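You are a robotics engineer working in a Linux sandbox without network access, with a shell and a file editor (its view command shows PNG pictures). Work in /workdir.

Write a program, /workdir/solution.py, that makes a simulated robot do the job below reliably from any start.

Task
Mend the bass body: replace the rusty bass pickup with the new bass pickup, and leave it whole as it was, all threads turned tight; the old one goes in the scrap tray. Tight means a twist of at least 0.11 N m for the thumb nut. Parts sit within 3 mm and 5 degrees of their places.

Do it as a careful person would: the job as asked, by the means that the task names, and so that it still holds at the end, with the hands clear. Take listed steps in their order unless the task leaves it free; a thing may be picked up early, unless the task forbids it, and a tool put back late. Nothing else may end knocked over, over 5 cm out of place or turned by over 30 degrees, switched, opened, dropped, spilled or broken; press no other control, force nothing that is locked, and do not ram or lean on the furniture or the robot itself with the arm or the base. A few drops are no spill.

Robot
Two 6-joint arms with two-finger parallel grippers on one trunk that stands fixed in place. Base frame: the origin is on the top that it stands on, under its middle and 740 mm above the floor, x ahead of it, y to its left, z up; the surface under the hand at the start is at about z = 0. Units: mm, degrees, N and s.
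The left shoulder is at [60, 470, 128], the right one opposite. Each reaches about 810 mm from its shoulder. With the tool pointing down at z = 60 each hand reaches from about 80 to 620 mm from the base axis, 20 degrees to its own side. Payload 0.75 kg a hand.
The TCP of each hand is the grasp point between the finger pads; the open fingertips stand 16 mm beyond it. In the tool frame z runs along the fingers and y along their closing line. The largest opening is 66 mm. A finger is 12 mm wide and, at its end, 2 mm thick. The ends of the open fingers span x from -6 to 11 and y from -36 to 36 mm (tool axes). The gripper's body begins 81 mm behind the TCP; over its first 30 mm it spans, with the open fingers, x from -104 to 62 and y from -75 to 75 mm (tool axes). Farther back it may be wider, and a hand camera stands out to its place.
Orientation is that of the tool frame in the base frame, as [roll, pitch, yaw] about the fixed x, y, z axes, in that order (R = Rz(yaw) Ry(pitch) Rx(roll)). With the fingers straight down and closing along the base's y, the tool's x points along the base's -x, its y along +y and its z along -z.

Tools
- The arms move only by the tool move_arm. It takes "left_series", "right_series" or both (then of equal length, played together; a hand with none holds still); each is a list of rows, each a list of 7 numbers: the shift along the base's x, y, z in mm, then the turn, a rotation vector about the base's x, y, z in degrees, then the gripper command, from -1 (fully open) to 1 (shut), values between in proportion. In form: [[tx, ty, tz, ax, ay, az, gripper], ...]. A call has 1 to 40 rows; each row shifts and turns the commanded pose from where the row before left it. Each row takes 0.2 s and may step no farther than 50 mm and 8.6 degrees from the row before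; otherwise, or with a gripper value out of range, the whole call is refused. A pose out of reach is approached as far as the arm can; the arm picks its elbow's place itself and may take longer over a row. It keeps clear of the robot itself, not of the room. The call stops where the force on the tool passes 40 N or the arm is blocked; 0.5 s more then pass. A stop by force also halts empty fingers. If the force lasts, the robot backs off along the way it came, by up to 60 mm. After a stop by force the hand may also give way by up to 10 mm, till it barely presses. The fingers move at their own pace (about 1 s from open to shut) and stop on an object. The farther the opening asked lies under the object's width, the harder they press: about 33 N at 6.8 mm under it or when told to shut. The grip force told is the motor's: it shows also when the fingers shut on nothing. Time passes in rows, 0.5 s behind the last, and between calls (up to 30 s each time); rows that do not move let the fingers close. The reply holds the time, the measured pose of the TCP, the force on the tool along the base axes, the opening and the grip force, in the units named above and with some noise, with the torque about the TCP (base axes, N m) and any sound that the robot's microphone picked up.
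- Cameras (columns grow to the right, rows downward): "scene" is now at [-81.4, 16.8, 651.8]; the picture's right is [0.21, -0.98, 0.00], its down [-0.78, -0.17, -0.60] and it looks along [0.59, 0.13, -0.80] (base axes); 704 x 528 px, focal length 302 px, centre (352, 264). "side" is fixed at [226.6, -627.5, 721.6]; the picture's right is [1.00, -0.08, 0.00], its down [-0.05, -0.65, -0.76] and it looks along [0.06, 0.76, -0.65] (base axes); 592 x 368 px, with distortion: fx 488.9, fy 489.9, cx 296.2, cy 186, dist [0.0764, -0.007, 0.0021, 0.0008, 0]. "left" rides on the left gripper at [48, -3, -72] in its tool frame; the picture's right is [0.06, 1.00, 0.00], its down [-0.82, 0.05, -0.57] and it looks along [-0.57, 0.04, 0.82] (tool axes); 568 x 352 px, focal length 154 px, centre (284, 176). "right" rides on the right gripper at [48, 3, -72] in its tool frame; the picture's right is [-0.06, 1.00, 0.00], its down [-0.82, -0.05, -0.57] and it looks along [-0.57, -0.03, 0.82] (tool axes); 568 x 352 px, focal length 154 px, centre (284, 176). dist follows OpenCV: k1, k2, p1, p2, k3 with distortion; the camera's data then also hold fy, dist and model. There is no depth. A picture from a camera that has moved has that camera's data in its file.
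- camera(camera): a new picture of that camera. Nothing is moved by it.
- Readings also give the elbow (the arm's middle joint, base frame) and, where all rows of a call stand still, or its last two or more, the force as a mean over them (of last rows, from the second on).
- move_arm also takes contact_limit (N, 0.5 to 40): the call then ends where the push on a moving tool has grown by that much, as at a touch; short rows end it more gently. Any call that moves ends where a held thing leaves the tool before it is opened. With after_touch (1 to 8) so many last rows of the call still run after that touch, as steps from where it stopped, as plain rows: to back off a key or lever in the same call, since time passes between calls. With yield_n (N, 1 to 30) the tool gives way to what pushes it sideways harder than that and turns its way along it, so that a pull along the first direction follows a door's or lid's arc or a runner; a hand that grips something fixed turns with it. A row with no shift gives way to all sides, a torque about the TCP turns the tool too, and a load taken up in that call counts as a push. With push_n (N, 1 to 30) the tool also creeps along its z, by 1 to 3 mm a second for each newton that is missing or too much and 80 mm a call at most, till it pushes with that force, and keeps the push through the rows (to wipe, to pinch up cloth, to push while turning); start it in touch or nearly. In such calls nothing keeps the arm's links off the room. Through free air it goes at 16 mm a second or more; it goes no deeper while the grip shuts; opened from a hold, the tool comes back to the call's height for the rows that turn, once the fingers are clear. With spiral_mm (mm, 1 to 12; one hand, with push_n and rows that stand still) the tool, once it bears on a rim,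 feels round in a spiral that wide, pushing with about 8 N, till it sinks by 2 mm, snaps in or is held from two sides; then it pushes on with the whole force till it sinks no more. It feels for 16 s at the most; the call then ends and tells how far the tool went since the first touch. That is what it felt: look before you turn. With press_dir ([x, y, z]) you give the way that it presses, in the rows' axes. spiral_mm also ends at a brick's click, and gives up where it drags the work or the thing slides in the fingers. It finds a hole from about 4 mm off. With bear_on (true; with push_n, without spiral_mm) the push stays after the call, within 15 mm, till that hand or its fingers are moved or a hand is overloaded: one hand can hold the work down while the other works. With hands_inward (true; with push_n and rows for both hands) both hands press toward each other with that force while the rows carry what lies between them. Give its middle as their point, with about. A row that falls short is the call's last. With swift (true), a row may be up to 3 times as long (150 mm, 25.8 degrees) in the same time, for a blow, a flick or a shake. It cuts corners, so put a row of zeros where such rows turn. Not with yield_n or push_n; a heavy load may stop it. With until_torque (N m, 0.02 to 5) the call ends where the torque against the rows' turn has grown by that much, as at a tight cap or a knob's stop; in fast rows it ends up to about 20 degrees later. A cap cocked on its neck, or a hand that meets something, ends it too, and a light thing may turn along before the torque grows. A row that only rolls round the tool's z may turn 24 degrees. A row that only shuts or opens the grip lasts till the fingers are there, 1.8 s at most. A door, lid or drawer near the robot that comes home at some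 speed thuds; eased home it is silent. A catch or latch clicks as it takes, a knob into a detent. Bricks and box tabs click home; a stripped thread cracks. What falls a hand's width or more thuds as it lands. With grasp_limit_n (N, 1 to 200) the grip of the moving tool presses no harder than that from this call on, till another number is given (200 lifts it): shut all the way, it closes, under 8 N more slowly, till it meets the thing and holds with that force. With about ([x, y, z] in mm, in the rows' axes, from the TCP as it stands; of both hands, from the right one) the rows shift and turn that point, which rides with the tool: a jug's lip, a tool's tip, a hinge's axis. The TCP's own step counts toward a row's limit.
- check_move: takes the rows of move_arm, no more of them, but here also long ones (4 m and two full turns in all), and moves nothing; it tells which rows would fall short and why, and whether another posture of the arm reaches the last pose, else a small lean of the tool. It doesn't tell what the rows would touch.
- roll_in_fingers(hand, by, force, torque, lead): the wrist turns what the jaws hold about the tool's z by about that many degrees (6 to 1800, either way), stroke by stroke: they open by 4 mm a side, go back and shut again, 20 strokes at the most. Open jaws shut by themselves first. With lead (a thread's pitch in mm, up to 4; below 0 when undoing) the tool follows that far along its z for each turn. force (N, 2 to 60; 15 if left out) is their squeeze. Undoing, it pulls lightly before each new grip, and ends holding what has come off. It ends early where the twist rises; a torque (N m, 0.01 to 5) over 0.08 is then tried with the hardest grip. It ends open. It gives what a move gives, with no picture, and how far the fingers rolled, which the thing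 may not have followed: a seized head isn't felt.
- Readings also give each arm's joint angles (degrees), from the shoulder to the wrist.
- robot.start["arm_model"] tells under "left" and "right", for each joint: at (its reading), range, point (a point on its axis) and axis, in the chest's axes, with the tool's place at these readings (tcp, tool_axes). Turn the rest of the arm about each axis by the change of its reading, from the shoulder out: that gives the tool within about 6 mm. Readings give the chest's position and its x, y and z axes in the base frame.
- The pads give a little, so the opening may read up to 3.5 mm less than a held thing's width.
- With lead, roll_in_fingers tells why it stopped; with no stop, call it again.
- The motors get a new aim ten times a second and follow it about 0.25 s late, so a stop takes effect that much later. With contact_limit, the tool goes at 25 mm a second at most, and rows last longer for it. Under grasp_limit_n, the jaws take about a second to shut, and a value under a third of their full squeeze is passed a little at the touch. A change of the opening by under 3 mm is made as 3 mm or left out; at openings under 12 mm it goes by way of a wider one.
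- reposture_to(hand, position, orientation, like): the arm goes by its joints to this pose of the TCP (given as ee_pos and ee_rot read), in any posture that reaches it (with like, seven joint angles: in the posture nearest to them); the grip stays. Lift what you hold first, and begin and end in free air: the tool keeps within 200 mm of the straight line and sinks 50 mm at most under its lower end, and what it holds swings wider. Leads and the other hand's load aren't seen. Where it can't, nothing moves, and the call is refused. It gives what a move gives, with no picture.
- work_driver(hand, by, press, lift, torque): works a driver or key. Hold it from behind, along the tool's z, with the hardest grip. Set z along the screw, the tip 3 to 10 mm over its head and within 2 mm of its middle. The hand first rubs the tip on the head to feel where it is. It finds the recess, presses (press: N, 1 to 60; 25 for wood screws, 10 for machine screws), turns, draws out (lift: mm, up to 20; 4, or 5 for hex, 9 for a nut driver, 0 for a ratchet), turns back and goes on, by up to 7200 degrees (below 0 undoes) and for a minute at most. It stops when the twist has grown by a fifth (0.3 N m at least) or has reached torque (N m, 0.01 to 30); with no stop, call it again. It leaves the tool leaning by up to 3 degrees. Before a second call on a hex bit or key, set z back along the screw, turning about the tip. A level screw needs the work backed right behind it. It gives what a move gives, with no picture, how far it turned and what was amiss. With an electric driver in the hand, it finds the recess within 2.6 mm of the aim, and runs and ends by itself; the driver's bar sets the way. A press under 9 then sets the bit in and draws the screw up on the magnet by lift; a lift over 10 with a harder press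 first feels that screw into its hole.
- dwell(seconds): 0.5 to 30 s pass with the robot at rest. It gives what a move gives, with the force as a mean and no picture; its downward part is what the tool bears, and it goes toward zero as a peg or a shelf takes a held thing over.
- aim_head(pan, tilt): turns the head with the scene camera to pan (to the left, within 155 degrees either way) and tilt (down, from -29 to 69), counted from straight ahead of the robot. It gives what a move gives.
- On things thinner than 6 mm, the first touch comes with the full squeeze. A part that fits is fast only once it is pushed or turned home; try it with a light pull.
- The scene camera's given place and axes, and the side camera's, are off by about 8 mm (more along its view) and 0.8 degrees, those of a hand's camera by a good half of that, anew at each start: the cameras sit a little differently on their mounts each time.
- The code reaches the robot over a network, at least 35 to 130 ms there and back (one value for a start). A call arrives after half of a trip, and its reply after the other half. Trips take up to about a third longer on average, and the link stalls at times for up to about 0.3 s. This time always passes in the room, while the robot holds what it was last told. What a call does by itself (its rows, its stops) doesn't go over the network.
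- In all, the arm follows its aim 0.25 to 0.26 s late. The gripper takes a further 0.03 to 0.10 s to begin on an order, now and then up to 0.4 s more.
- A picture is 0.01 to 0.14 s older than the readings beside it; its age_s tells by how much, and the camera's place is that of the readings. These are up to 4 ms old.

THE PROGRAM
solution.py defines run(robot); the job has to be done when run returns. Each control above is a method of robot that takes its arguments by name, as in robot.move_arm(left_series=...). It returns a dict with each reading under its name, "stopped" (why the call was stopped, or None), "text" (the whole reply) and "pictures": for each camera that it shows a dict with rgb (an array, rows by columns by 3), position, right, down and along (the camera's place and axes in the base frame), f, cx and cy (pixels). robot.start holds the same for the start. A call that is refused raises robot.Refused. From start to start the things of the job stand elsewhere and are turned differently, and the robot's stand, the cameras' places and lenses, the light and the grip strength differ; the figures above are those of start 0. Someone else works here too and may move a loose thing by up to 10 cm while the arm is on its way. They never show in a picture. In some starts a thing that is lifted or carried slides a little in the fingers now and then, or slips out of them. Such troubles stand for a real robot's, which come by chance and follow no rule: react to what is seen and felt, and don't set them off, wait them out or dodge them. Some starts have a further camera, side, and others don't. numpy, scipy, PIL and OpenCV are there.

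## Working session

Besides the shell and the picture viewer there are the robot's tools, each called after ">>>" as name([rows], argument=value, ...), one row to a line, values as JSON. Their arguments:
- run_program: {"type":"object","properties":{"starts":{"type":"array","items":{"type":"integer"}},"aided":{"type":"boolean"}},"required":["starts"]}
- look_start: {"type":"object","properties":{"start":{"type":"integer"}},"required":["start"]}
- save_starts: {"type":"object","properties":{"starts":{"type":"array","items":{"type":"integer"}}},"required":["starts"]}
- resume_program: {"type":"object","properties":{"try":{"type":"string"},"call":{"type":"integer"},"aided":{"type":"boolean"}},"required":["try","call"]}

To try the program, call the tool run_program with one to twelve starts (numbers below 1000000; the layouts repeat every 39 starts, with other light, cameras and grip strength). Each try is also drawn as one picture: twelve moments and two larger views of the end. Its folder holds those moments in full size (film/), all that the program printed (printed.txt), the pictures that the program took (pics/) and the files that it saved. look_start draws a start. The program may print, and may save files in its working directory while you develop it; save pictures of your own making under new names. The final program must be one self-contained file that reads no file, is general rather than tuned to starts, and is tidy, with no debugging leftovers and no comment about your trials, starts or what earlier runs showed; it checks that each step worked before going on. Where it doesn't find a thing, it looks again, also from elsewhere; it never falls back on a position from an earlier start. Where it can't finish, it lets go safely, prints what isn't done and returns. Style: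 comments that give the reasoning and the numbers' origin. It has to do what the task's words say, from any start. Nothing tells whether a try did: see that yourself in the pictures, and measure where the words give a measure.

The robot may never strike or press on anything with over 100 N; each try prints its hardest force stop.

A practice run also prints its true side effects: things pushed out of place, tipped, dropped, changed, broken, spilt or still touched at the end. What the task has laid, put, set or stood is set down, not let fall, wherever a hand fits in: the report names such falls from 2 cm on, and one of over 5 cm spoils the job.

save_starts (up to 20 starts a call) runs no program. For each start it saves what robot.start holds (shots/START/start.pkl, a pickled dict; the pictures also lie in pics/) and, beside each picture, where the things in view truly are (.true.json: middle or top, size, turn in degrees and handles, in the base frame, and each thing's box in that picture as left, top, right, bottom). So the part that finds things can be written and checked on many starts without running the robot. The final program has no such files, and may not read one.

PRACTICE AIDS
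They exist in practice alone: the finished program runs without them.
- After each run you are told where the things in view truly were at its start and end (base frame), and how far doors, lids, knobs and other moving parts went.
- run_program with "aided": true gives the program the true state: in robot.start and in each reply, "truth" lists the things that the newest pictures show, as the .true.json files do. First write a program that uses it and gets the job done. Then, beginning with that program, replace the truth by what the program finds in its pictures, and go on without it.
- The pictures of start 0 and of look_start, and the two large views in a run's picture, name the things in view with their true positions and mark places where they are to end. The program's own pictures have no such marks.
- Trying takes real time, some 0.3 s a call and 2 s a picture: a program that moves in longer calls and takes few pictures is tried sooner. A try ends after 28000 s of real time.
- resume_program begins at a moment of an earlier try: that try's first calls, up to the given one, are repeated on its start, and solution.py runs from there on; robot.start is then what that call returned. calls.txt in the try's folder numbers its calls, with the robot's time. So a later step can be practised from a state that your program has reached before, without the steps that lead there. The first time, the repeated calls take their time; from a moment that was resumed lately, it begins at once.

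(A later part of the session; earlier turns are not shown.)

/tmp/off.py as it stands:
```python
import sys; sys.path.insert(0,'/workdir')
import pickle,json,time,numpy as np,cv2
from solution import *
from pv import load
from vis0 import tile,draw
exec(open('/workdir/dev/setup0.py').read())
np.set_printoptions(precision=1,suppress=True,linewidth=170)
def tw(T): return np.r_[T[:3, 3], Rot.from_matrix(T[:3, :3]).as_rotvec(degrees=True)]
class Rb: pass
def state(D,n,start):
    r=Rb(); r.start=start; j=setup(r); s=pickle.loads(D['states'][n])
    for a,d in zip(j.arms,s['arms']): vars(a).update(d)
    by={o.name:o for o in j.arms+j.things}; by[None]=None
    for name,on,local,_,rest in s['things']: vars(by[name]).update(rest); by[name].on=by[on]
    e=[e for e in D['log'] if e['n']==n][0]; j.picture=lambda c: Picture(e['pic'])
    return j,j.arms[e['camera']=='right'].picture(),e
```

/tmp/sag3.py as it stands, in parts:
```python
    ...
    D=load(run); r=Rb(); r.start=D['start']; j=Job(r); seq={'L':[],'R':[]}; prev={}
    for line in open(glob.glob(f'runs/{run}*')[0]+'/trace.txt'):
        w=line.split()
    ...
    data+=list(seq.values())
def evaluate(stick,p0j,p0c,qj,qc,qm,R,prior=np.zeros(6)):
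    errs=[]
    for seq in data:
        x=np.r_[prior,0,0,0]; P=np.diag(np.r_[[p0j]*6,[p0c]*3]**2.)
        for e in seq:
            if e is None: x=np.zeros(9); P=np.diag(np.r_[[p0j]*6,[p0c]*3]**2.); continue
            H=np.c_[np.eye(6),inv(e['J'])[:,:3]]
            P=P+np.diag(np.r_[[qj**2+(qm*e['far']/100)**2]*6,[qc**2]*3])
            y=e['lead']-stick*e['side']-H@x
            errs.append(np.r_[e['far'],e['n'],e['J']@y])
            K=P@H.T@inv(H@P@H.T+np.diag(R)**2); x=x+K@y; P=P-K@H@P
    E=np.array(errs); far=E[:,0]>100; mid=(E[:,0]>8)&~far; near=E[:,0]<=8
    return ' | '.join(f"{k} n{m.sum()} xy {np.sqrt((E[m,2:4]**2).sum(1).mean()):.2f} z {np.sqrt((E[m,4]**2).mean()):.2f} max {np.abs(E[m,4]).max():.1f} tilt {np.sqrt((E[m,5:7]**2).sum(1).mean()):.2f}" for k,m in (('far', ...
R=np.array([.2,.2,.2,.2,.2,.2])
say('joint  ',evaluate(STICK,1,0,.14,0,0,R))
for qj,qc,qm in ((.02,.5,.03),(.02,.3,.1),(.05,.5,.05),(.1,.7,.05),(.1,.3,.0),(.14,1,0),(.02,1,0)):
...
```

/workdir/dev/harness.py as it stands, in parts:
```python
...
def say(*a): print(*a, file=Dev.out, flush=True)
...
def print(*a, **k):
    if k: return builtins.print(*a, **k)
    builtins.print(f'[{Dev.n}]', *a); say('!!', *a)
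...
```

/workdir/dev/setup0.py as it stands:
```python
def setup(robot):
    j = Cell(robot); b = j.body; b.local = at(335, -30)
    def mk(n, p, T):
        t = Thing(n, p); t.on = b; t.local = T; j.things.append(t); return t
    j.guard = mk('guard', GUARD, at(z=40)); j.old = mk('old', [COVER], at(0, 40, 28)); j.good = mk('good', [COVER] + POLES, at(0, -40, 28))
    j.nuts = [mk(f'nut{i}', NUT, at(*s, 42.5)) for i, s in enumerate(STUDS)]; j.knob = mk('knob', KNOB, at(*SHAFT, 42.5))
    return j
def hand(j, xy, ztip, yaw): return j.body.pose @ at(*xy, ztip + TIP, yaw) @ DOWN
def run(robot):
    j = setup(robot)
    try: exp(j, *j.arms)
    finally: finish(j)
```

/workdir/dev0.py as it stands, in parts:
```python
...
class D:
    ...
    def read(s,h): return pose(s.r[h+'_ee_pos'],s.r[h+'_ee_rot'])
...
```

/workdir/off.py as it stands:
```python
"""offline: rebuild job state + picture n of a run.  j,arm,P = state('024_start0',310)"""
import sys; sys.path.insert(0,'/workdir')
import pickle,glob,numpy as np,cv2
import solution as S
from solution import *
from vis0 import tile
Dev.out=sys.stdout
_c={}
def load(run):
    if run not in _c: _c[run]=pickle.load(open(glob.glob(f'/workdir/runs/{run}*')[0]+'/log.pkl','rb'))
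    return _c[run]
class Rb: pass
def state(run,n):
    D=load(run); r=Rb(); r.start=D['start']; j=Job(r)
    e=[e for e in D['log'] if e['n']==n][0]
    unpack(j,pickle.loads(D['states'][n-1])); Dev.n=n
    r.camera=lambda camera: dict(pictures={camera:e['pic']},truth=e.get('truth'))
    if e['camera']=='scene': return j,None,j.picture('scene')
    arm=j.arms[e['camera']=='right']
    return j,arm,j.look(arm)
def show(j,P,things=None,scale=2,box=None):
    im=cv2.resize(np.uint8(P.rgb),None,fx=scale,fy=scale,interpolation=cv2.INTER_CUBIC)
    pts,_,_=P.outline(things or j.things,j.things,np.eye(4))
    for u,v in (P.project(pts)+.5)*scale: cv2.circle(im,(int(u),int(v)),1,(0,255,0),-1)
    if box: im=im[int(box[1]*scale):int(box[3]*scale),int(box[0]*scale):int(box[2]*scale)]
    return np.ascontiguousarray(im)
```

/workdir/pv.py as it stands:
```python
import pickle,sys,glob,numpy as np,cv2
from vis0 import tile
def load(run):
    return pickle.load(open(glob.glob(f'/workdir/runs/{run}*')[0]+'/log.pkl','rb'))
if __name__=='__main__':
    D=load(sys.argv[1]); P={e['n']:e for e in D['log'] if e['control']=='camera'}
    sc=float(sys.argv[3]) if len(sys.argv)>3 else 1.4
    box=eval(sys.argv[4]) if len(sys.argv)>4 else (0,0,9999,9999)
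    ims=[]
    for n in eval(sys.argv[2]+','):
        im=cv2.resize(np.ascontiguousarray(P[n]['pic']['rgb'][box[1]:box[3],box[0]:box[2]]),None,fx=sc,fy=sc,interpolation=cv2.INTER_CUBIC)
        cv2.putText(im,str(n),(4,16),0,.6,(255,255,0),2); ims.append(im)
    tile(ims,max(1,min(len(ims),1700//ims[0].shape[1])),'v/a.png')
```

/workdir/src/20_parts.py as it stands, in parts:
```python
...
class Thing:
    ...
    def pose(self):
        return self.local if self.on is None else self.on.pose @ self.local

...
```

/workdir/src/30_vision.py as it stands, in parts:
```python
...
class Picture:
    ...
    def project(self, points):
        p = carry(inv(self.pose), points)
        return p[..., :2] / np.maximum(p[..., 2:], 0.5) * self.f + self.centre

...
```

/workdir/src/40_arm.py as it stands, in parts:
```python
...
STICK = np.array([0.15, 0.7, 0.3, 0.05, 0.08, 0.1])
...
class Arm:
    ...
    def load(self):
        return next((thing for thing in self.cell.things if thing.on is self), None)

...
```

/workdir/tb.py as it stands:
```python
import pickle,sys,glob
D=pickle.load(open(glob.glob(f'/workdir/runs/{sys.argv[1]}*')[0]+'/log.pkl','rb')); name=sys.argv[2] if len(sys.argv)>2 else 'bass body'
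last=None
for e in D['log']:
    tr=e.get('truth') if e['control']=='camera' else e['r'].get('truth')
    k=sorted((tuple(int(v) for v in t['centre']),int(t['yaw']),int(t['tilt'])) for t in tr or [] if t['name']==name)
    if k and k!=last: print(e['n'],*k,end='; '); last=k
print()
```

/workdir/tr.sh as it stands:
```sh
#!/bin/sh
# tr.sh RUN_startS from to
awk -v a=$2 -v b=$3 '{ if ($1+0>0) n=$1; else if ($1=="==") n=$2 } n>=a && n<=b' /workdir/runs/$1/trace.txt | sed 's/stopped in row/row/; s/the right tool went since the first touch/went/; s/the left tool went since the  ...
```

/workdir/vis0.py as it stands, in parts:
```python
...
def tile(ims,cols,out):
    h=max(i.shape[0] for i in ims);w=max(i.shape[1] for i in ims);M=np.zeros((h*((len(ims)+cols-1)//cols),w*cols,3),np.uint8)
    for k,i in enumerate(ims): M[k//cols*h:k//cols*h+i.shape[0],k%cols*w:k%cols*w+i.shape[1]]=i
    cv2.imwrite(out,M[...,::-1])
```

```bash
cd /workdir; grep -h -B3 "L rise.go \*\|R rise.go \*" runs/027_start{1,2,3,4,5,7,25}/trace.txt | grep "unscrew" | awk '{printf "%s%s %s %s z%s %s | ", $1,$2,substr($3,9),"",$6,$11; if (NR%6==0) print ""}' | sed 's/|[-0-9.]* / /g' | head -14; ./tr.sh 027_start4 322 331; ./tr.sh 027_start7 268 277;  ./tr.sh 027_start7 318 325; ./tr.sh 027_start25 262 275
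```

```text
124L bear  z46.8 -8]  125L roll  z48.1 -2]  126L bear  z56.5 -0]  227R bear  z46.8 -10]  228R roll  z50.5 -2]  229R bear  z55.5 -2]  
123L bear  z46.8 -6]  124L roll  z51.2 -3]  125L bear  z56.3 -1]  218R bear  z46.8 -12]  219R roll  z51.1 -2]  220R bear  z58.2 -3]  
128L bear  z46.8 -11]  129L roll  z51.5 -1]  130L bear  z55.8 -2]  230R bear  z47.0 -9]  231R roll  z50.1 -0]  232R bear  z56.4 -2]  
126L bear  z46.8 -6]  127L roll  z53.8 -1]  128L bear  z59.5 -1]  226R bear  z46.8 -6]  227R roll  z48.8 -2]  228R bear  z52.5 -3]  
124L bear  z46.8 -6]  125L roll  z50.4 -2]  126L bear  z57.3 -1]  221R bear  z46.9 -13]  222R roll  z49.2 -3]  223R bear  z54.2 -2]  
119L bear  z46.7 0]  120L roll  z48.8 -2]  121L bear  z54.7 -1]  220R bear  z46.9 -12]  221R roll  z48.6 -2]  222R bear  z52.4 -3]  
118L bear  z46.8 -10]  119L roll  z48.8 -3]  120L bear  z52.8 -1]  220R bear  z46.7 -6]  221R roll  z48.1 -3]  222R bear  z55.0 -3]  
322 R guard_on.bear *[-0.2 -0.9 37.7|-1.8 1.4 -0.6] F[3 4 12] M0.01 g11.2 
323 R let_go.jaws [67.9 -7.5 43.0|-1.1 3.4 89.0] F[-1 -4 4] M-0.04 g26.9 
324 R rise.go [67.8 -5.7 64.0|-1.0 3.4 89.3] F[-0 -1 -2] M-0.02 g27.2 
== 324 (7, 'put a thumb nut back')
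325 R rise.go [67.8 -5.3 85.0|-1.1 3.3 89.0] F[-2 -1 -2] M0.02 g33.2 
326 R travel.go [11.3 -134.9 91.3|-0.4 2.1 -1.4] F[4 4 -1] M-0.01 g33.2 
327   look [0.5 0.4 -0.7 -0.1 0.0 0.5] 268/315 
327   cand thumb nut [321 -280 0 0] [333 -158 28 0] [399 -140 42 0] [389 -140 42 0]
327   refit thumb nut [0.0 0.0 0.0 0.0 0.0 0.0] 15/40 FAILED
327   refit thumb nut [0.1 -0.2 0.0 0.0 0.0 0.0] 35/40 
327   refit thumb nut [0.0 0.0 0.0 0.0 0.0 0.0] 11/31 FAILED
328 R visit.go [-2.1 -132.3 50.6|-0.1 1.0 -0.2] F[1 0 1] M-0.01 g33.2 
329   look [0.1 0.5 -0.4 0.0 -0.3 0.0] 143/184 
329   refit thumb nut [0.0 0.0 0.0 0.0 0.0 0.0] 19/40 FAILED
!! the thumb nut is no longer where it was seen; trying again
330 R back_off.jaws [-2.7 -131.8 48.8|-0.3 0.9 -0.2] F[1 1 1] M0.0 g43.2 
331 R rise.go [-3.9 -132.3 78.1|0.0 1.2 -0.1] F[0 -0 -3] M0.0 g43.2 
268 L rise.go [-85.6 283.2 83.9|-1.4 2.9 26.8] F[1 0 -2] M0.02 g49.3 
269 L travel.go [-94.1 420.9 92.9|-0.9 0.2 0.1] F[3 -1 -0] M-0.01 g49.3 
270   look [0.0 0.0 0.0 0.0 0.0 0.0] 15/37 UNSURE
270   cand new pickup [223 386 0 23]
270   refit new pickup [-1.1 -0.7 3.6 1.4 1.4 -0.8] 120/132 
271 L visit.go [-110.1 419.0 39.0|2.0 -1.8 21.2] F[-1 0 2] M0.0 g49.3 
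272   look [0.0 0.0 0.0 0.0 0.0 0.0] 0/0 UNSURE
272   refit new pickup [0.0 0.0 0.0 0.0 0.0 0.0] 6/121 FAILED
!! the new pickup is no longer where it was seen; trying again
273 L back_off.jaws [-110.9 419.5 38.2|2.1 -1.9 21.2] F[1 -0 -0] M-0.02 g59.2 
274 L rise.go [-110.2 418.6 70.4|1.3 -1.6 21.1] F[-0 -0 -3] M0.0 g59.2 
275 L rise.go [-110.5 418.3 83.9|1.2 -1.6 21.2] F[0 0 -2] M0.03 g49.3 
276 L travel.go [-96.2 419.4 87.3|0.9 -0.4 -0.2] F[-2 -0 -1] M-0.02 g49.3 
277   look [0.0 0.0 0.0 0.0 0.0 0.0] 0/16 UNSURE
277   cand new pickup [314 398 0 23]
277   refit new pickup [-0.4 -1.1 1.7 1.2 -1.5 -1.0] 101/101 
318 R rise.go [69.4 2.7 79.7|0.8 4.0 88.9] F[-4 -5 -2] M-0.01 g27.3 
== 318 (7, 'put a thumb nut back')
319 R travel.go [14.8 -130.8 102.3|-0.9 1.1 -0.9] F[4 3 0] M0.04 g33.2 
320   look [2.0 -0.9 -0.9 0.2 -0.2 0.5] 312/390 
320   cand thumb nut [330 -288 0 0] [344 -162 28 0] [411 -144 42 0] [401 -144 42 0]
320   refit thumb nut [0.0 0.0 0.0 0.0 0.0 0.0] 19/40 FAILED
320   refit thumb nut [0.3 0.3 0.0 0.0 0.0 0.0] 31/40 
320   refit thumb nut [0.0 0.0 0.0 0.0 0.0 0.0] 10/30 FAILED
321 R visit.go [-2.5 -131.6 56.9|-0.6 0.4 -0.3] F[0 0 2] M0.01 g33.2 
322   look [-0.5 -0.2 -0.1 -0.1 0.0 0.1] 146/190 
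322   refit thumb nut [-0.1 0.1 0.1 0.0 0.0 0.0] 25/40 
323 R visit.go [-2.1 -130.5 37.2|-0.2 0.4 -0.5] F[0 0 1] M0.02 g33.2 
324   look [-0.1 -0.1 -0.8 0.3 -0.3 0.0] 112/151 
324   refit thumb nut [0.0 0.0 0.0 0.0 0.0 0.0] 10/40 FAILED
!! the thumb nut is no longer where it was seen; trying again
325 R back_off.jaws [-2.1 -131.3 35.7|-0.4 0.4 -0.4] F[-0 1 1] M-0.02 g43.1 
262 L take.jaws [0.7 40.3 44.1|0.0 0.2 0.1] F[-1 2 -0] M-0.02 g33.3 
263 L bring.go *[-0.5 40.8 72.6|0.4 -0.6 0.3] F[1 -0 -4] M0.0 g33.3 
264 L bring.go *[-0.7 41.3 76.3|0.2 -0.2 0.3] F[3 -4 -2] M-0.02 g33.3 
265 L bring.go *[-132.9 307.1 84.1|-1.4 1.2 16.4] F[3 -2 -1] M-0.02 g33.3 
266   look [0.0 0.0 0.0 0.0 0.0 0.0] 59/111 UNSURE
266   refit scrap tray [-3.2 0.4 -0.1 0.5 -0.2 0.1] 46/52 
267 L hover.go *[-140.3 313.1 11.1|-1.1 0.9 16.6] F[0 -0 1] M-0.04 g33.3 
268   look [0.0 0.0 0.0 0.0 0.0 0.0] 0/12 UNSURE
268   refit rusty pickup [0.0 0.0 0.0 0.0 0.0 0.0] 30/72 FAILED
269 L hover.settle *[-138.5 309.6 10.1|-2.2 2.1 16.6] F[2 -1 -2] M-0.02 g33.3 
270 L hover.settle *[-139.2 309.4 7.7|-0.7 0.8 16.5] F[-1 2 -2] M0.0 g33.3 
271 L lay.dip *[-138.6 308.3 6.2|-0.1 0.2 16.5] F[-8 8 29] M0.01 g33.3 
272 L let_go.jaws [-138.0 309.2 18.4|0.3 -0.1 16.6] F[1 -0 1] M0.02 g49.3 
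273 L rise.go [-135.4 308.4 40.3|-0.2 0.6 16.4] F[0 -0 -3] M-0.01 g49.3 
== 273 (5, 'put the new pickup in')
274 R places_to_look.overview *[-239.6 -271.6 1.8|0.7 1.3 0.3] F[-1 -4 16] M0.01 g11.3 
275   cand new pickup
```

```bash
cd /workdir; cat > /tmp/t7.py <<'E'
import sys; sys.path.insert(0,'/workdir')
from off import *
ims=[]
for run,n in (('027_start4',329),('027_start7',324),('027_start7',322)):
    j,a,P=state(run,n); u,v=P.project(j.nuts[1].pose[:3,3]); 
    ims.append(show(j,P,[j.nuts[1]],4,(u-60,v-50,u+60,v+50)))
j,a,P=state('027_start25',275); ims.append(np.uint8(P.rgb)[:400,50:530])
tile(ims,2,'v/a.png')
E
python3 /tmp/t7.py; ./tr.sh 027_start25 275 292
```

```text
330   look [0.1 0.5 -0.4 0.0 -0.3 0.0] 143/184 
325   look [-0.1 -0.1 -0.8 0.3 -0.3 0.0] 112/151 
323   look [-0.5 -0.2 -0.1 -0.1 0.0 0.1] 146/190 
275   cand new pickup
276 L rise.go [-134.5 307.5 83.2|-0.4 0.8 16.8] F[1 -1 -2] M0.05 g49.3 
277 L travel.go [-150.7 298.3 89.2|-0.1 0.4 -0.1] F[1 -1 -2] M0.03 g49.3 
278   look [0.0 0.0 0.0 0.0 0.0 0.0] 14/44 UNSURE
278   cand new pickup
279 L travel.go [-10.3 297.1 84.3|0.3 -0.2 -0.5] F[-3 2 -1] M0.04 g49.3 
280   look [0.0 0.0 0.0 0.0 0.0 0.0] 40/89 UNSURE
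280   cand new pickup
281 L travel.go [-155.1 136.0 87.0|0.1 -0.6 -0.5] F[-2 3 -2] M-0.01 g49.3 
282   look [0.6 2.2 0.1 -0.2 0.3 0.4] 144/209 
282   cand new pickup
283 L travel.go [-12.1 136.3 88.0|0.1 -0.1 -0.3] F[-3 3 -1] M0.04 g49.3 
284   look [-0.1 -2.0 -0.5 0.2 -0.3 -0.3] 247/290 
284   cand new pickup
285 L travel.go [128.8 301.0 88.4|0.1 -0.3 -0.3] F[-4 1 -1] M-0.02 g49.3 
286   look [0.0 0.0 0.0 0.0 0.0 0.0] 10/31 UNSURE
286   cand new pickup
287 L travel.go [125.4 135.7 84.5|0.0 0.1 -0.3] F[-4 4 -1] M0.01 g49.3 
288   look [0.0 0.0 0.0 0.0 0.0 0.0] 47/64 UNSURE
288   cand new pickup
289 L travel.go [-153.5 -19.3 101.6|0.0 0.8 -0.6] F[-2 5 -1] M-0.01 g49.3 
290   look [-2.2 2.1 1.4 -0.2 0.1 -0.3] 232/276 
290   cand new pickup
291 L travel.go [-10.2 -19.8 82.2|0.3 -0.5 0.0] F[-3 6 -2] M0.02 g49.3 
292   look [1.0 -2.4 -0.2 -0.1 -0.2 0.2] 243/273 
292   cand new pickup
Traceback (most recent call last):
  File "solution.py", line 1399, in run
    else: _run(robot)
          ~~~~^^^^^^^
  File "solution.py", line 1326, in run
    job.work()
    ~~~~~~~~^^
  File "solution.py", line 1318, in work
    self.attempt(arm, step, *arguments)
    ~~~~~~~~~~~~^^^^^^^^^^^^^^^^^^^^^^^
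  File "solution.py", line 1381, in dattempt
    say('==', Dev.n, self.stage); Dev.marks.append(Dev.n); return _attempt(self, arm, step, *a)
                                                                  ~~~~~~~~^^^^^^^^^^^^^^^^^^^^^
  File "solution.py", line 997, in attempt
    return step(*arguments)
  File "solution.py", line 1194, in new_in
    self.take(new, arm)
    ~~~~~~~~~^^^^^^^^^^
  File "solution.py", line 905, in take
    self.find(thing, arm)
    ~~~~~~~~~^^^^^^^^^^^^
  File "solution.py", line 899, in find
    raise Trouble(f"the {thing.name} is nowhere to be seen")
<run_path>.Trouble: the new pickup is nowhere to be seen

!! CRASH Trouble('the new pickup is nowhere to be seen')
```

View /workdir/v/a.png

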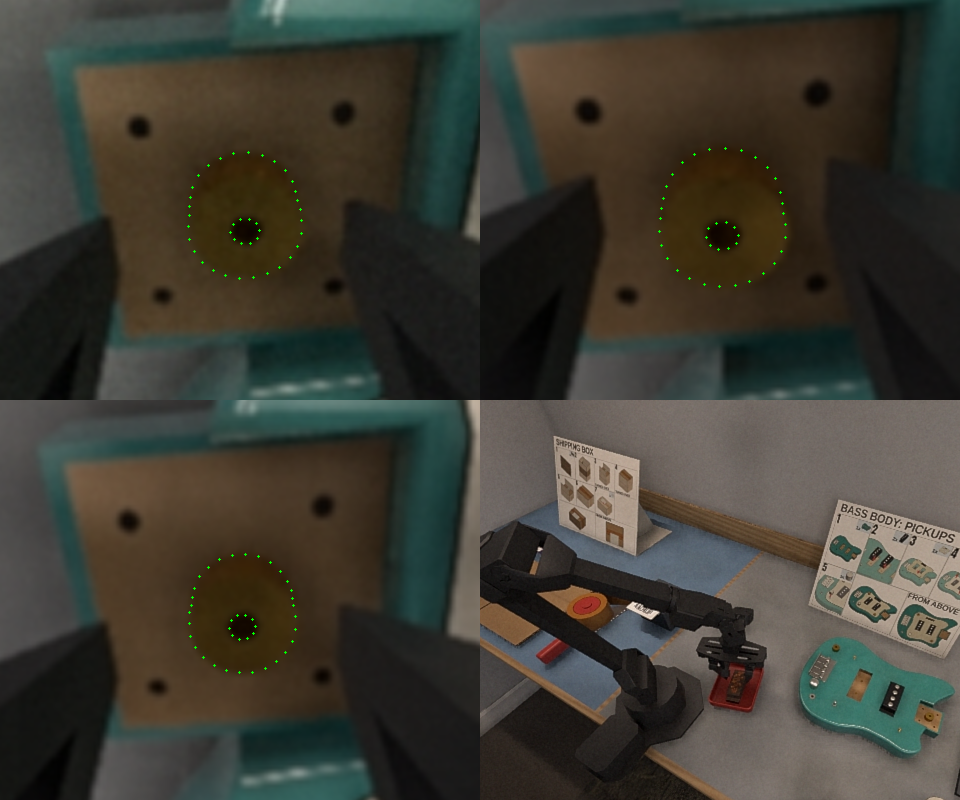

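```bash
cd /workdir; ./tr.sh 027_start2 280 308; ./tr.sh 027_start5 334 358; ./tr.sh 027_start4 262 272; ./tr.sh 027_start4 306 322
```

```text
280 L bring.go *[-43.0 274.6 74.9|-0.2 0.0 -127.0] F[0 -1 -4] M0.0 g33.2 
281 L bring.go *[2.2 37.9 69.8|0.0 -0.3 -0.1] F[-3 8 -3] M-0.01 g33.2 
282   look [0.2 -0.6 -0.2 0.0 -0.2 -0.3] 205/209 
282   refit new pickup [0.1 0.1 0.2 0.0 -0.3 0.0] 106/113 
283 L hover.go *[-0.3 39.3 39.2|-0.2 -0.4 0.0] F[3 -7 -1] M-0.01 g33.2 
284   look [0.2 0.3 -0.2 0.1 0.1 0.0] 141/147 
284   refit new pickup [0.8 -0.1 -0.8 -0.2 -0.8 -0.1] 93/100 
285 L hover.settle *[3.0 39.4 43.8|-0.4 0.2 0.4] F[-2 4 -3] M0.02 g33.2 
286 L hover.settle *[0.0 39.9 42.3|0.3 0.1 -0.2] F[-0 -0 -1] M0.03 g33.2 
287 L fit_in.dip *[-2.1 40.8 37.7|0.6 -0.4 -0.4] F[-3 4 2] M-0.08 g33.2 
288 L fit_in.bear *[-2.1 40.7 37.5|0.8 -0.2 -0.4] F[0 -0 6] M0.0 g33.2 
289 L fit_in.feel *[0.1 39.9 32.6|1.2 -1.0 0.0] F[5 -6 6] M-0.01 g33.2 went: [2.4, -1.3, -4.8] | row 3: it sank and bears again, or is held from two sides!
290 L fit_in.bear *[-0.2 40.3 32.5|1.2 -0.9 0.2] F[3 -4 10] M0.02 g33.2 
291 L fit_in.feel *[-4.4 40.6 32.8|0.8 -1.6 -1.3] F[0 -2 7] M-0.09 g33.2 went: [-4.4, 0.0, 0.1]
292 L fit_in.feel *[-4.4 40.7 32.9|0.8 -1.6 -1.3] F[0 -1 1] M0.03 g33.2 row 2: the force on the tool changed by as much as was asked; the commanded pose now lies on the row's line, as far al
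293 L fit_in.bear *[-7.7 41.3 33.3|1.4 -2.1 -1.0] F[-2 2 -1] M0.06 g33.2 
!! the new pickup didn't go in; trying again
294 L rise.go *[-8.6 41.6 64.8|1.8 -2.8 -1.0] F[1 -1 -3] M-0.01 g33.2 
295 L bring.go *[-8.6 42.2 79.5|0.2 0.1 -1.0] F[4 -8 -1] M-0.01 g33.2 
296 L bring.go *[0.7 38.9 82.9|-0.4 0.4 0.0] F[-4 6 -2] M0.02 g33.2 
297   look [-0.1 -0.4 0.4 -0.1 -0.1 0.1] 215/230 
297   refit new pickup [-2.3 -0.2 0.7 -0.6 6.4 0.1] 107/112 
298 L hover.go *[-2.4 41.9 43.7|0.2 -0.1 -0.1] F[5 -7 -0] M0.04 g33.2 
299   look [-0.1 0.2 -0.4 0.1 0.1 -0.1] 145/152 
299   refit new pickup [0.0 -0.2 0.0 -0.6 0.0 0.0] 105/112 
300 L hover.settle *[-1.4 41.0 40.9|-0.2 0.8 -0.2] F[2 -5 -2] M0.01 g33.2 
301 L hover.settle *[-0.4 40.0 41.2|-0.5 1.1 -0.3] F[2 -2 -1] M-0.02 g33.2 
302 L hover.settle *[-0.4 39.9 41.6|-0.5 1.1 -0.3] F[1 -2 -3] M-0.02 g33.2 
303 L hover.settle *[-0.1 40.4 42.1|-0.6 1.0 0.2] F[-1 1 -3] M0.01 g33.2 
304 L hover.settle *[1.1 39.5 44.9|-0.8 1.2 0.2] F[-0 1 -3] M-0.03 g33.2 
305 L hover.settle *[1.4 39.6 47.7|-0.6 0.9 -0.3] F[-3 6 -2] M-0.01 g33.2 
306 L hover.settle *[1.3 39.5 47.5|-0.5 1.0 0.1] F[1 -0 -0] M0.01 g33.2 
307 L hover.settle *[0.3 39.9 45.0|-0.5 1.0 0.2] F[2 -4 -0] M0.01 g33.2 
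308 L hover.settle *[-0.1 39.9 40.8|-0.4 1.1 -0.2] F[2 -4 -1] M-0.01 g33.2 
334 R hover.settle *[-71.9 -78.5 54.5|2.0 0.7 -139.6] F[-1 -2 -1] M0.0 g16.5 
335 R hover.settle *[-71.7 -76.1 54.5|0.8 0.7 -139.6] F[1 -0 -0] M-0.01 g16.5 
336 R hover.settle *[-71.2 -75.7 54.3|0.6 0.6 -139.6] F[0 -0 1] M-0.01 g16.5 
337 R hover.settle *[-71.2 -75.7 54.2|0.6 0.6 -139.6] F[0 0 0] M-0.01 g16.5 
338 R hover.settle *[-72.1 -75.9 52.8|0.6 0.6 -139.7] F[1 2 0] M-0.02 g16.5 
339 R hover.settle *[-71.5 -76.3 52.7|0.3 0.8 -139.8] F[-0 1 -1] M0.05 g16.5 
340 R fit_in.dip *[-71.9 -77.2 52.3|0.5 1.2 -139.8] F[-0 -2 13] M-0.03 g16.5 
341 R fit_in.bear *[-71.9 -77.1 52.3|0.5 1.2 -139.8] F[-0 -1 12] M0.02 g16.5 
342 R fit_in.feel *[-70.7 -77.9 49.5|0.2 1.0 -139.6] F[0 0 -2] M-0.03 g16.5 went: [1.1, -0.7, -2.7] | row 3: it sank and bears again, or is held from two sides!
343 R fit_in.bear *[-70.7 -77.9 49.5|0.2 1.0 -139.6] F[-2 -2 10] M0.04 g16.5 
344 R fit_in.feel *[-70.8 -81.2 49.1|0.7 2.9 -140.5] F[3 -5 12] M0.0 g16.5 went: [0.2, -2.7, -0.5]
345 R fit_in.feel *[-70.8 -81.2 49.2|0.7 2.9 -140.6] F[-0 0 1] M-0.05 g16.5 row 3: the force on the tool changed by as much as was asked; the commanded pose now lies on the row's line, as fa
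346 R fit_in.bear *[-71.8 -82.6 50.1|1.1 3.4 -140.6] F[2 4 -1] M0.0 g16.5 
!! the thumb nut didn't go in; trying again
347 R rise.go *[-70.8 -82.3 87.7|1.2 4.0 -140.7] F[1 1 -2] M-0.01 g16.5 
348 R bring.go *[-73.3 -78.3 60.6|0.1 -0.3 -140.9] F[2 3 -1] M0.04 g16.5 
349 R start_thread.roll *[-73.3 -78.3 60.5|0.1 -0.3 -138.7] F[2 4 -1] M-0.02 g16.5 
350 R hover.go *[-73.1 -79.0 54.6|-0.1 -0.5 -138.6] F[1 -1 1] M-0.03 g16.5 
351   look [0.2 4.8 -0.6 0.0 -0.6 -0.4] 136/166 
351   refit thumb nut [0.2 0.1 -0.6 0.0 0.0 0.0] 22/22 
352 R hover.settle *[-73.2 -77.8 51.3|-0.1 -0.2 -138.7] F[2 3 -0] M-0.01 g16.5 
353 R hover.settle *[-71.9 -75.4 54.0|-0.3 -0.6 -138.7] F[-1 -2 0] M-0.05 g16.5 
354 R hover.settle *[-71.9 -76.8 51.6|-0.3 -0.6 -138.7] F[2 2 0] M-0.01 g16.5 
355 R hover.settle *[-71.6 -76.8 53.2|-0.1 -0.5 -138.6] F[0 -1 -2] M-0.01 g16.5 
356 R fit_in.dip *[-71.2 -77.3 48.0|0.1 0.1 -138.6] F[-2 -3 0] M0.03 g16.5 
357 R start_thread.bear *[-71.2 -77.3 47.9|0.1 0.1 -138.6] F[0 1 12] M0.01 g16.5 
358 R start_thread.roll *[-71.3 -77.3 46.7|1.2 0.1 -102.6] F[2 3 10] M-0.03 g16.5 
262 L take.jaws [-0.4 40.7 43.0|0.3 -0.5 0.3] F[-0 1 4] M0.01 g33.3 
263 L bring.go *[-0.1 42.2 73.0|0.4 -0.6 0.2] F[1 -1 -4] M0.0 g33.3 
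264 L bring.go *[-0.8 43.4 76.1|0.3 -0.4 0.2] F[4 -8 -0] M-0.03 g33.3 
265 L bring.go *[10.7 310.9 87.8|0.2 0.5 -104.6] F[4 -2 -2] M0.01 g33.3 
266   look [1.5 16.9 -4.2 -1.9 0.3 0.9] 248/370 
266   refit scrap tray [1.6 13.6 -4.4 -1.0 0.1 0.5] 46/51 
267 L bring.go *[11.7 328.7 80.7|-0.1 0.6 -104.3] F[-1 1 -1] M-0.02 g33.3 
268   look [0.5 1.5 0.7 -0.1 0.4 0.0] 243/382 
268   refit scrap tray [-0.7 -1.9 0.7 -0.1 0.2 -0.1] 45/49 
269 L hover.go *[11.3 329.3 12.7|-0.1 0.5 -104.4] F[-0 0 1] M0.02 g33.3 
270   look [5.1 -13.1 5.1 1.6 -0.1 -0.9] 255/381 
270   refit rusty pickup [-1.6 -0.6 3.7 -6.0 3.0 -1.7] 37/64 
271 L hover.settle *[12.4 324.5 13.6|-0.9 1.5 -105.5] F[1 -1 5] M0.01 g33.3 
272 L hover.settle *[12.1 326.5 10.6|-1.8 1.9 -104.5] F[3 -4 4] M0.05 g33.3 
306 R bring.go *[-253.9 -143.2 78.3|0.1 -0.1 -0.5] F[-0 2 -4] M-0.02 g11.2 
307 R bring.go *[-107.9 -0.2 68.9|0.1 0.6 -0.3] F[-2 -4 -1] M-0.03 g11.2 
308   look [2.0 2.5 1.3 -0.6 0.2 0.2] 113/139 
308   refit pickguard [0.2 0.5 -0.1 1.6 -0.4 0.0] 167/171 
309 R bring.go *[-104.8 2.6 73.9|0.0 0.3 0.0] F[-3 -5 -1] M0.0 g11.2 
310 R bring.go *[-104.8 2.7 76.4|0.1 0.4 0.1] F[1 0 -3] M-0.01 g11.2 
311 R bring.go *[1.5 -0.3 76.8|0.2 0.3 -0.2] F[-5 -6 -3] M0.01 g11.2 
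312 R hover.go *[1.3 -1.0 55.9|0.0 0.1 0.0] F[6 7 -1] M-0.01 g11.2 
313   look [0.5 -0.7 -0.9 0.5 -0.5 0.3] 75/107 
313   refit pickguard [0.0 0.0 0.0 0.1 0.0 0.0] 169/171 
314 R hover.settle *[-2.4 0.8 54.9|-0.3 -0.3 -0.1] F[0 -2 -3] M0.02 g11.2 
315 R hover.settle *[-0.3 1.8 60.8|-0.6 -0.7 -0.1] F[-3 -2 -3] M0.01 g11.2 
316 R hover.settle *[0.6 0.3 58.0|-0.6 -0.6 -0.1] F[4 5 -0] M0.0 g11.2 
317 R fit_in.dip *[0.5 -0.3 55.5|-0.4 -0.6 0.0] F[0 1 2] M-0.02 g11.2 
318 R fit_in.bear *[-1.5 -1.7 50.4|0.1 0.0 -0.2] F[-3 -4 2] M0.04 g11.2 
319 R fit_in.bear *[-1.5 -1.8 47.7|0.1 0.0 -0.4] F[-1 -1 0] M0.01 g11.2 
320 R fit_in.bear *[-1.4 -1.8 47.7|0.1 0.0 -0.4] F[2 2 7] M0.03 g11.2 
321 R fit_in.feel *[-0.2 -0.9 37.7|-1.8 1.5 -0.6] F[2 4 3] M-0.02 g11.2 went: [0.3, 1.2, -7.4] | row 3: it sank and bears again, or is held from two sides!
322 R guard_on.bear *[-0.2 -0.9 37.7|-1.8 1.4 -0.6] F[3 4 12] M0.01 g11.2 
```

```bash
cd /workdir; grep -h "now lies" runs/027_start2/trace.txt | cut -c90-400; for s in 1 2 3 4 5 7 11 25; do awk -v s=$s '/\*\[/{held=1} /^[0-9]+ [LR] / && !/\*\[/{held=0} /refit/ && held && !/tray/{ l=$0; sub(/.*\[/,"",l); split(l,a,/[] ]+/); m=0; for(i=1;i<=6;i++){v=a[i]<0?-a[i]:a[i]; if(v>m)m=v}; if (m>1.5 || /FAILED/) print s, $0}' runs/027_start$s/trace.txt; done; sed -i 's/if line.rstrip().endswith/if (0 and line.rstrip().endswith/; s/(.!.) or .feel. in w\[2\]: seq\[w\[1\]\].append(None)/("!")): pass\n            elif line.rstrip().endswith("!"): seq[w[1]].append("reset")\n            elif "feel" in w[2]: seq[w[1]].append("lost")/' /tmp/sag3.py; python3 - <<'E'
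s=open('/tmp/sag3.py').read()
s=s.replace("            if e is None: x=np.zeros(9); P=np.diag(np.r_[[p0j]*6,[p0c]*3]**2.); continue",
"""            if e=='reset':
                x[6:]=0; P[6:]=0; P[:,6:]=0; P[:6,:6]+=np.eye(6)*.04; after=True
                if zero: x[:]=0; P[:6,:6]+=np.eye(6)
                continue
            if e=='lost': P[6:,6:]+=np.eye(3)*64; continue""").replace("prior=np.zeros(6)):","prior=np.zeros(6),zero=False):").replace("        x=np.r_[prior","        after=False; x=np.r_[prior")
s=s.replace("errs.append(np.r_[e['far'],e['n'],e['J']@y])","errs.append(np.r_[e['far'],after,e['J']@y]); after=False")
s=s.replace("(('far',far),('mid',mid),('near',near))","(('far',far),('mid',mid),('near',near),('rs',E[:,1]>0))").replace("n{m.sum()} ","").replace("max {np.abs(E[m,4]).max():.1f}","p98 {np.percentile(np.abs(E[m,4]),98):.1f}")
a=s.index("say('joint")
s=s[:a]+"""say('joint zero',evaluate(STICK,1,0,.14,0,0,R,zero=True))
say('joint keep',evaluate(STICK,1,0,.14,0,0,R))
for qj,qc,qm in ((.05,.5,.05),(.1,.3,.0),(.14,.3,0),(.14,.6,0),(.1,.3,.1),(.2,.5,0)):
    say(qj,qc,qm,evaluate(STICK,.7,3,qj,qc,qm,R))
for st in ([.15,.6,.3,.05,.08,.1],[.15,.8,.3,.05,.08,.1],[.15,.7,.4,.05,.08,.1],[.15,.7,.2,.05,.08,.1],[.08,.7,.3,.05,.08,.1],[.15,.7,.3,.02,.03,.1]):
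    say(*st,evaluate(np.array(st),.7,3,.1,.3,.0,R))
"""
open('/tmp/sag3.py','w').write(s)
E
python3 /tmp/sag3.py 027_start1/ 027_start2/ 027_start3 027_start4 027_start5 027_start7 027_start25 2>&1 | tail -16
```

```text
(left hand): the force on the tool changed by as much as was asked; the commanded pose now lies on the row's line, as far along as the tool got
3 (right hand): the force on the tool changed by as much as was asked; the commanded pose now lies on the row's line, as far along as the tool got
1 269   refit rusty pickup [0.0 0.0 0.0 0.0 0.0 0.0] 37/72 FAILED
1 305   refit pickguard [0.1 0.5 -0.6 1.8 -1.0 -0.4] 130/162 
1 540   refit volume knob [1.6 0.1 -2.3 0.0 0.0 0.0] 28/30 
2 264   refit rusty pickup [0.0 0.0 0.0 0.0 0.0 0.0] 25/72 FAILED
2 297   refit new pickup [-2.3 -0.2 0.7 -0.6 6.4 0.1] 107/112 
2 458   refit thumb nut [0.0 0.0 0.0 0.0 0.0 0.0] 13/24 FAILED
2 575   refit volume knob [1.4 0.0 -1.8 0.0 0.0 0.0] 26/30 
3 277   refit rusty pickup [-0.2 0.7 -0.7 1.6 1.1 0.0] 47/71 
3 312   refit pickguard [0.2 0.3 -0.6 1.6 -0.7 0.1] 179/182 
4 270   refit rusty pickup [-1.6 -0.6 3.7 -6.0 3.0 -1.7] 37/64 
4 308   refit pickguard [0.2 0.5 -0.1 1.6 -0.4 0.0] 167/171 
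5 265   refit rusty pickup [0.8 -0.1 -2.1 0.9 1.0 0.2] 44/71 
5 283   refit new pickup [0.2 0.1 -2.9 -0.1 0.8 -0.2] 106/110 
5 333   refit thumb nut [-0.2 -0.1 -1.6 0.0 0.0 0.0] 20/22 
5 565   refit volume knob [1.3 0.1 -1.8 0.0 0.0 0.0] 28/30 
7 261   refit rusty pickup [0.0 0.0 0.0 0.0 0.0 0.0] 32/71 FAILED
7 286   refit new pickup [-0.2 0.1 -4.9 -0.2 1.8 0.0] 101/112 
7 303   refit pickguard [0.2 -0.1 -0.2 1.9 -0.6 0.1] 146/156 
11 64   refit thumb nut [0.1 0.0 -1.7 0.0 0.0 0.0] 23/24 
25 268   refit rusty pickup [0.0 0.0 0.0 0.0 0.0 0.0] 30/72 FAILED
Traceback (most recent call last):
  File "/tmp/sag3.py", line 6, in <module>
    D=load(run); r=Rb(); r.start=D['start']; j=Job(r); seq={'L':[],'R':[]}; prev={}
  File "/workdir/off.py", line 10, in load
    if run not in _c: _c[run]=pickle.load(open(glob.glob(f'/workdir/runs/{run}*')[0]+'/log.pkl','rb'))
                                          ~~~~^^^^^^^^^^^^^^^^^^^^^^^^^^^^^^^^^^^^^^^^^^^^^^^^^^^^^^^
FileNotFoundError: [Errno 2] No such file or directory: '/workdir/runs/027_start1/film/log.pkl'
```

```bash
cd /workdir; sed -i "s|glob.glob(f'/workdir/runs/{run}\*')\[0\]|sorted(glob.glob(f'/workdir/runs/{run}*'))[0]|" off.py pv.py tb.py dev/harness.py; sed -i "s|glob.glob(f'runs/{run}\*')\[0\]|sorted(glob.glob(f'runs/{run}*'))[0]|" /tmp/sag3.py; python3 /tmp/sag3.py 027_start1 027_start2 027_start3 027_start4 027_start5 027_start7 027_start25 2>&1 | tail -16
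```

```text
joint zero far xy 2.75 z 6.08 p98 13.1 tilt 1.01 | mid xy 1.39 z 2.26 p98 5.9 tilt 0.43 | near xy 1.08 z 2.37 p98 7.0 tilt 0.40 | rs xy 0.89 z 3.84 p98 7.2 tilt 0.62
joint keep far xy 2.75 z 6.08 p98 13.4 tilt 1.00 | mid xy 1.56 z 2.44 p98 6.2 tilt 0.48 | near xy 1.09 z 2.36 p98 7.0 tilt 0.40 | rs xy 4.31 z 6.56 p98 13.2 tilt 1.49
0.05 0.5 0.05 far xy 2.34 z 5.24 p98 10.8 tilt 0.96 | mid xy 1.48 z 2.53 p98 6.4 tilt 0.48 | near xy 1.29 z 2.33 p98 6.9 tilt 0.45 | rs xy 3.86 z 9.20 p98 18.2 tilt 1.33
0.1 0.3 0.0 far xy 2.36 z 5.22 p98 11.2 tilt 0.97 | mid xy 1.39 z 2.59 p98 6.8 tilt 0.48 | near xy 1.09 z 2.32 p98 6.9 tilt 0.41 | rs xy 3.93 z 9.70 p98 20.3 tilt 1.44
0.14 0.3 0 far xy 2.40 z 5.37 p98 11.6 tilt 0.99 | mid xy 1.38 z 2.62 p98 7.3 tilt 0.48 | near xy 1.05 z 2.34 p98 6.8 tilt 0.40 | rs xy 4.02 z 9.99 p98 21.2 tilt 1.49
0.14 0.6 0 far xy 2.38 z 5.28 p98 11.4 tilt 0.99 | mid xy 1.41 z 2.66 p98 6.9 tilt 0.48 | near xy 1.09 z 2.34 p98 6.7 tilt 0.40 | rs xy 3.95 z 10.45 p98 21.5 tilt 1.49
0.1 0.3 0.1 far xy 2.45 z 5.76 p98 11.5 tilt 1.00 | mid xy 1.40 z 2.47 p98 6.6 tilt 0.47 | near xy 1.07 z 2.31 p98 6.8 tilt 0.41 | rs xy 4.13 z 9.05 p98 19.5 tilt 1.45
0.2 0.5 0 far xy 2.44 z 5.49 p98 12.1 tilt 1.00 | mid xy 1.39 z 2.71 p98 7.0 tilt 0.48 | near xy 1.05 z 2.39 p98 6.7 tilt 0.40 | rs xy 4.11 z 10.66 p98 22.4 tilt 1.53
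0.15 0.6 0.3 0.05 0.08 0.1 far xy 2.36 z 4.75 p98 10.6 tilt 0.93 | mid xy 1.37 z 2.89 p98 7.3 tilt 0.50 | near xy 1.08 z 2.29 p98 6.1 tilt 0.42 | rs xy 3.80 z 9.03 p98 19.3 tilt 1.35
0.15 0.8 0.3 0.05 0.08 0.1 far xy 2.36 z 5.82 p98 12.3 tilt 1.02 | mid xy 1.42 z 2.60 p98 7.1 tilt 0.50 | near xy 1.09 z 2.51 p98 7.9 tilt 0.42 | rs xy 4.06 z 10.41 p98 21.4 tilt 1.54
0.15 0.7 0.4 0.05 0.08 0.1 far xy 2.33 z 4.73 p98 10.4 tilt 0.92 | mid xy 1.64 z 2.69 p98 7.3 tilt 0.51 | near xy 1.26 z 2.43 p98 6.9 tilt 0.45 | rs xy 4.24 z 10.44 p98 21.3 tilt 1.52
0.15 0.7 0.2 0.05 0.08 0.1 far xy 2.52 z 5.75 p98 12.1 tilt 1.04 | mid xy 1.39 z 2.65 p98 6.7 tilt 0.49 | near xy 1.12 z 2.32 p98 6.6 tilt 0.40 | rs xy 3.75 z 9.03 p98 19.4 tilt 1.37
0.08 0.7 0.3 0.05 0.08 0.1 far xy 2.30 z 5.23 p98 11.2 tilt 0.97 | mid xy 1.38 z 2.59 p98 6.8 tilt 0.48 | near xy 1.14 z 2.32 p98 6.9 tilt 0.41 | rs xy 4.00 z 9.68 p98 20.3 tilt 1.44
0.15 0.7 0.3 0.02 0.03 0.1 far xy 2.38 z 5.22 p98 11.2 tilt 0.97 | mid xy 1.45 z 2.60 p98 6.8 tilt 0.50 | near xy 1.12 z 2.32 p98 6.9 tilt 0.43 | rs xy 4.01 z 9.74 p98 20.4 tilt 1.48
```

```bash
cd /workdir; python3 - <<'E'
import pickle,numpy as np
D=pickle.load(open('runs/024_start0/log.pkl','rb'))
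t=0
for e in D['log']:
    if e['control']=='move_arm' and 257<e['n']<308:
        r=e['r']; k=[x for x in r['truth'] if x['name'].startswith('rusty')]
        if k: print(e['n'],int(r['t']),round(r['left_ee_pos'][2]-k[0]['centre'][2]),k[0]['tilt'],end=' | ')
print()
for s,name in ((5,'bass pickup'),(7,'bass pickup')):
  D=pickle.load(open(f'runs/027_start{s}/log.pkl','rb'))
  for e in D['log']:
    if e['control']=='move_arm' and 276<e['n']<292:
        r=e['r']; k=[x for x in r['truth'] if x['name']==name and x['centre'][1]>-30]
        if k: print(e['n'],int(r['t']),r['left_finger_gap'],round(r['left_ee_pos'][2]-k[0]['centre'][2]),k[0]['tilt'],end=' | ')
  print()
E
```

```text
258 449 20 0 | 259 452 21 1 | 260 459 20 2 | 262 464 20 0 | 264 468 20 1 | 266 472 19 1 | 268 474 20 1 | 269 478 20 0 | 271 483 19 1 | 273 487 19 0 | 275 492 20 1 | 277 494 20 1 | 278 497 20 0 | 280 502 20 1 | 282 506 20 0 | 284 511 20 0 | 286 513 20 0 | 287 517 23 1 | 289 521 23 1 | 291 526 22 1 | 293 530 22 1 | 295 532 23 1 | 296 536 23 1 | 298 542 24 4 | 301 546 24 4 | 302 551 28 4 | 304 555 28 5 | 306 560 84 0 | 307 562 84 0 | 
277 494 49.2 19 0 | 279 495 49.2 17 0 | 280 498 33.2 17 0 | 281 502 33.2 17 0 | 282 509 33.2 18 2 | 284 511 33.2 18 1 | 286 512 33.2 18 1 | 287 513 33.2 18 1 | 288 514 33.2 18 1 | 289 516 33.2 18 1 | 290 517 33.2 19 1 | 291 519 33.2 18 2 | 
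278 499 49.3 79 0 | 279 501 49.3 35 0 | 281 503 49.3 18 0 | 283 505 33.2 16 0 | 284 510 33.2 16 1 | 285 518 33.2 22 2 | 287 519 33.2 22 1 | 289 521 33.2 22 1 | 290 522 33.2 22 1 | 291 523 33.2 22 1 | 
```

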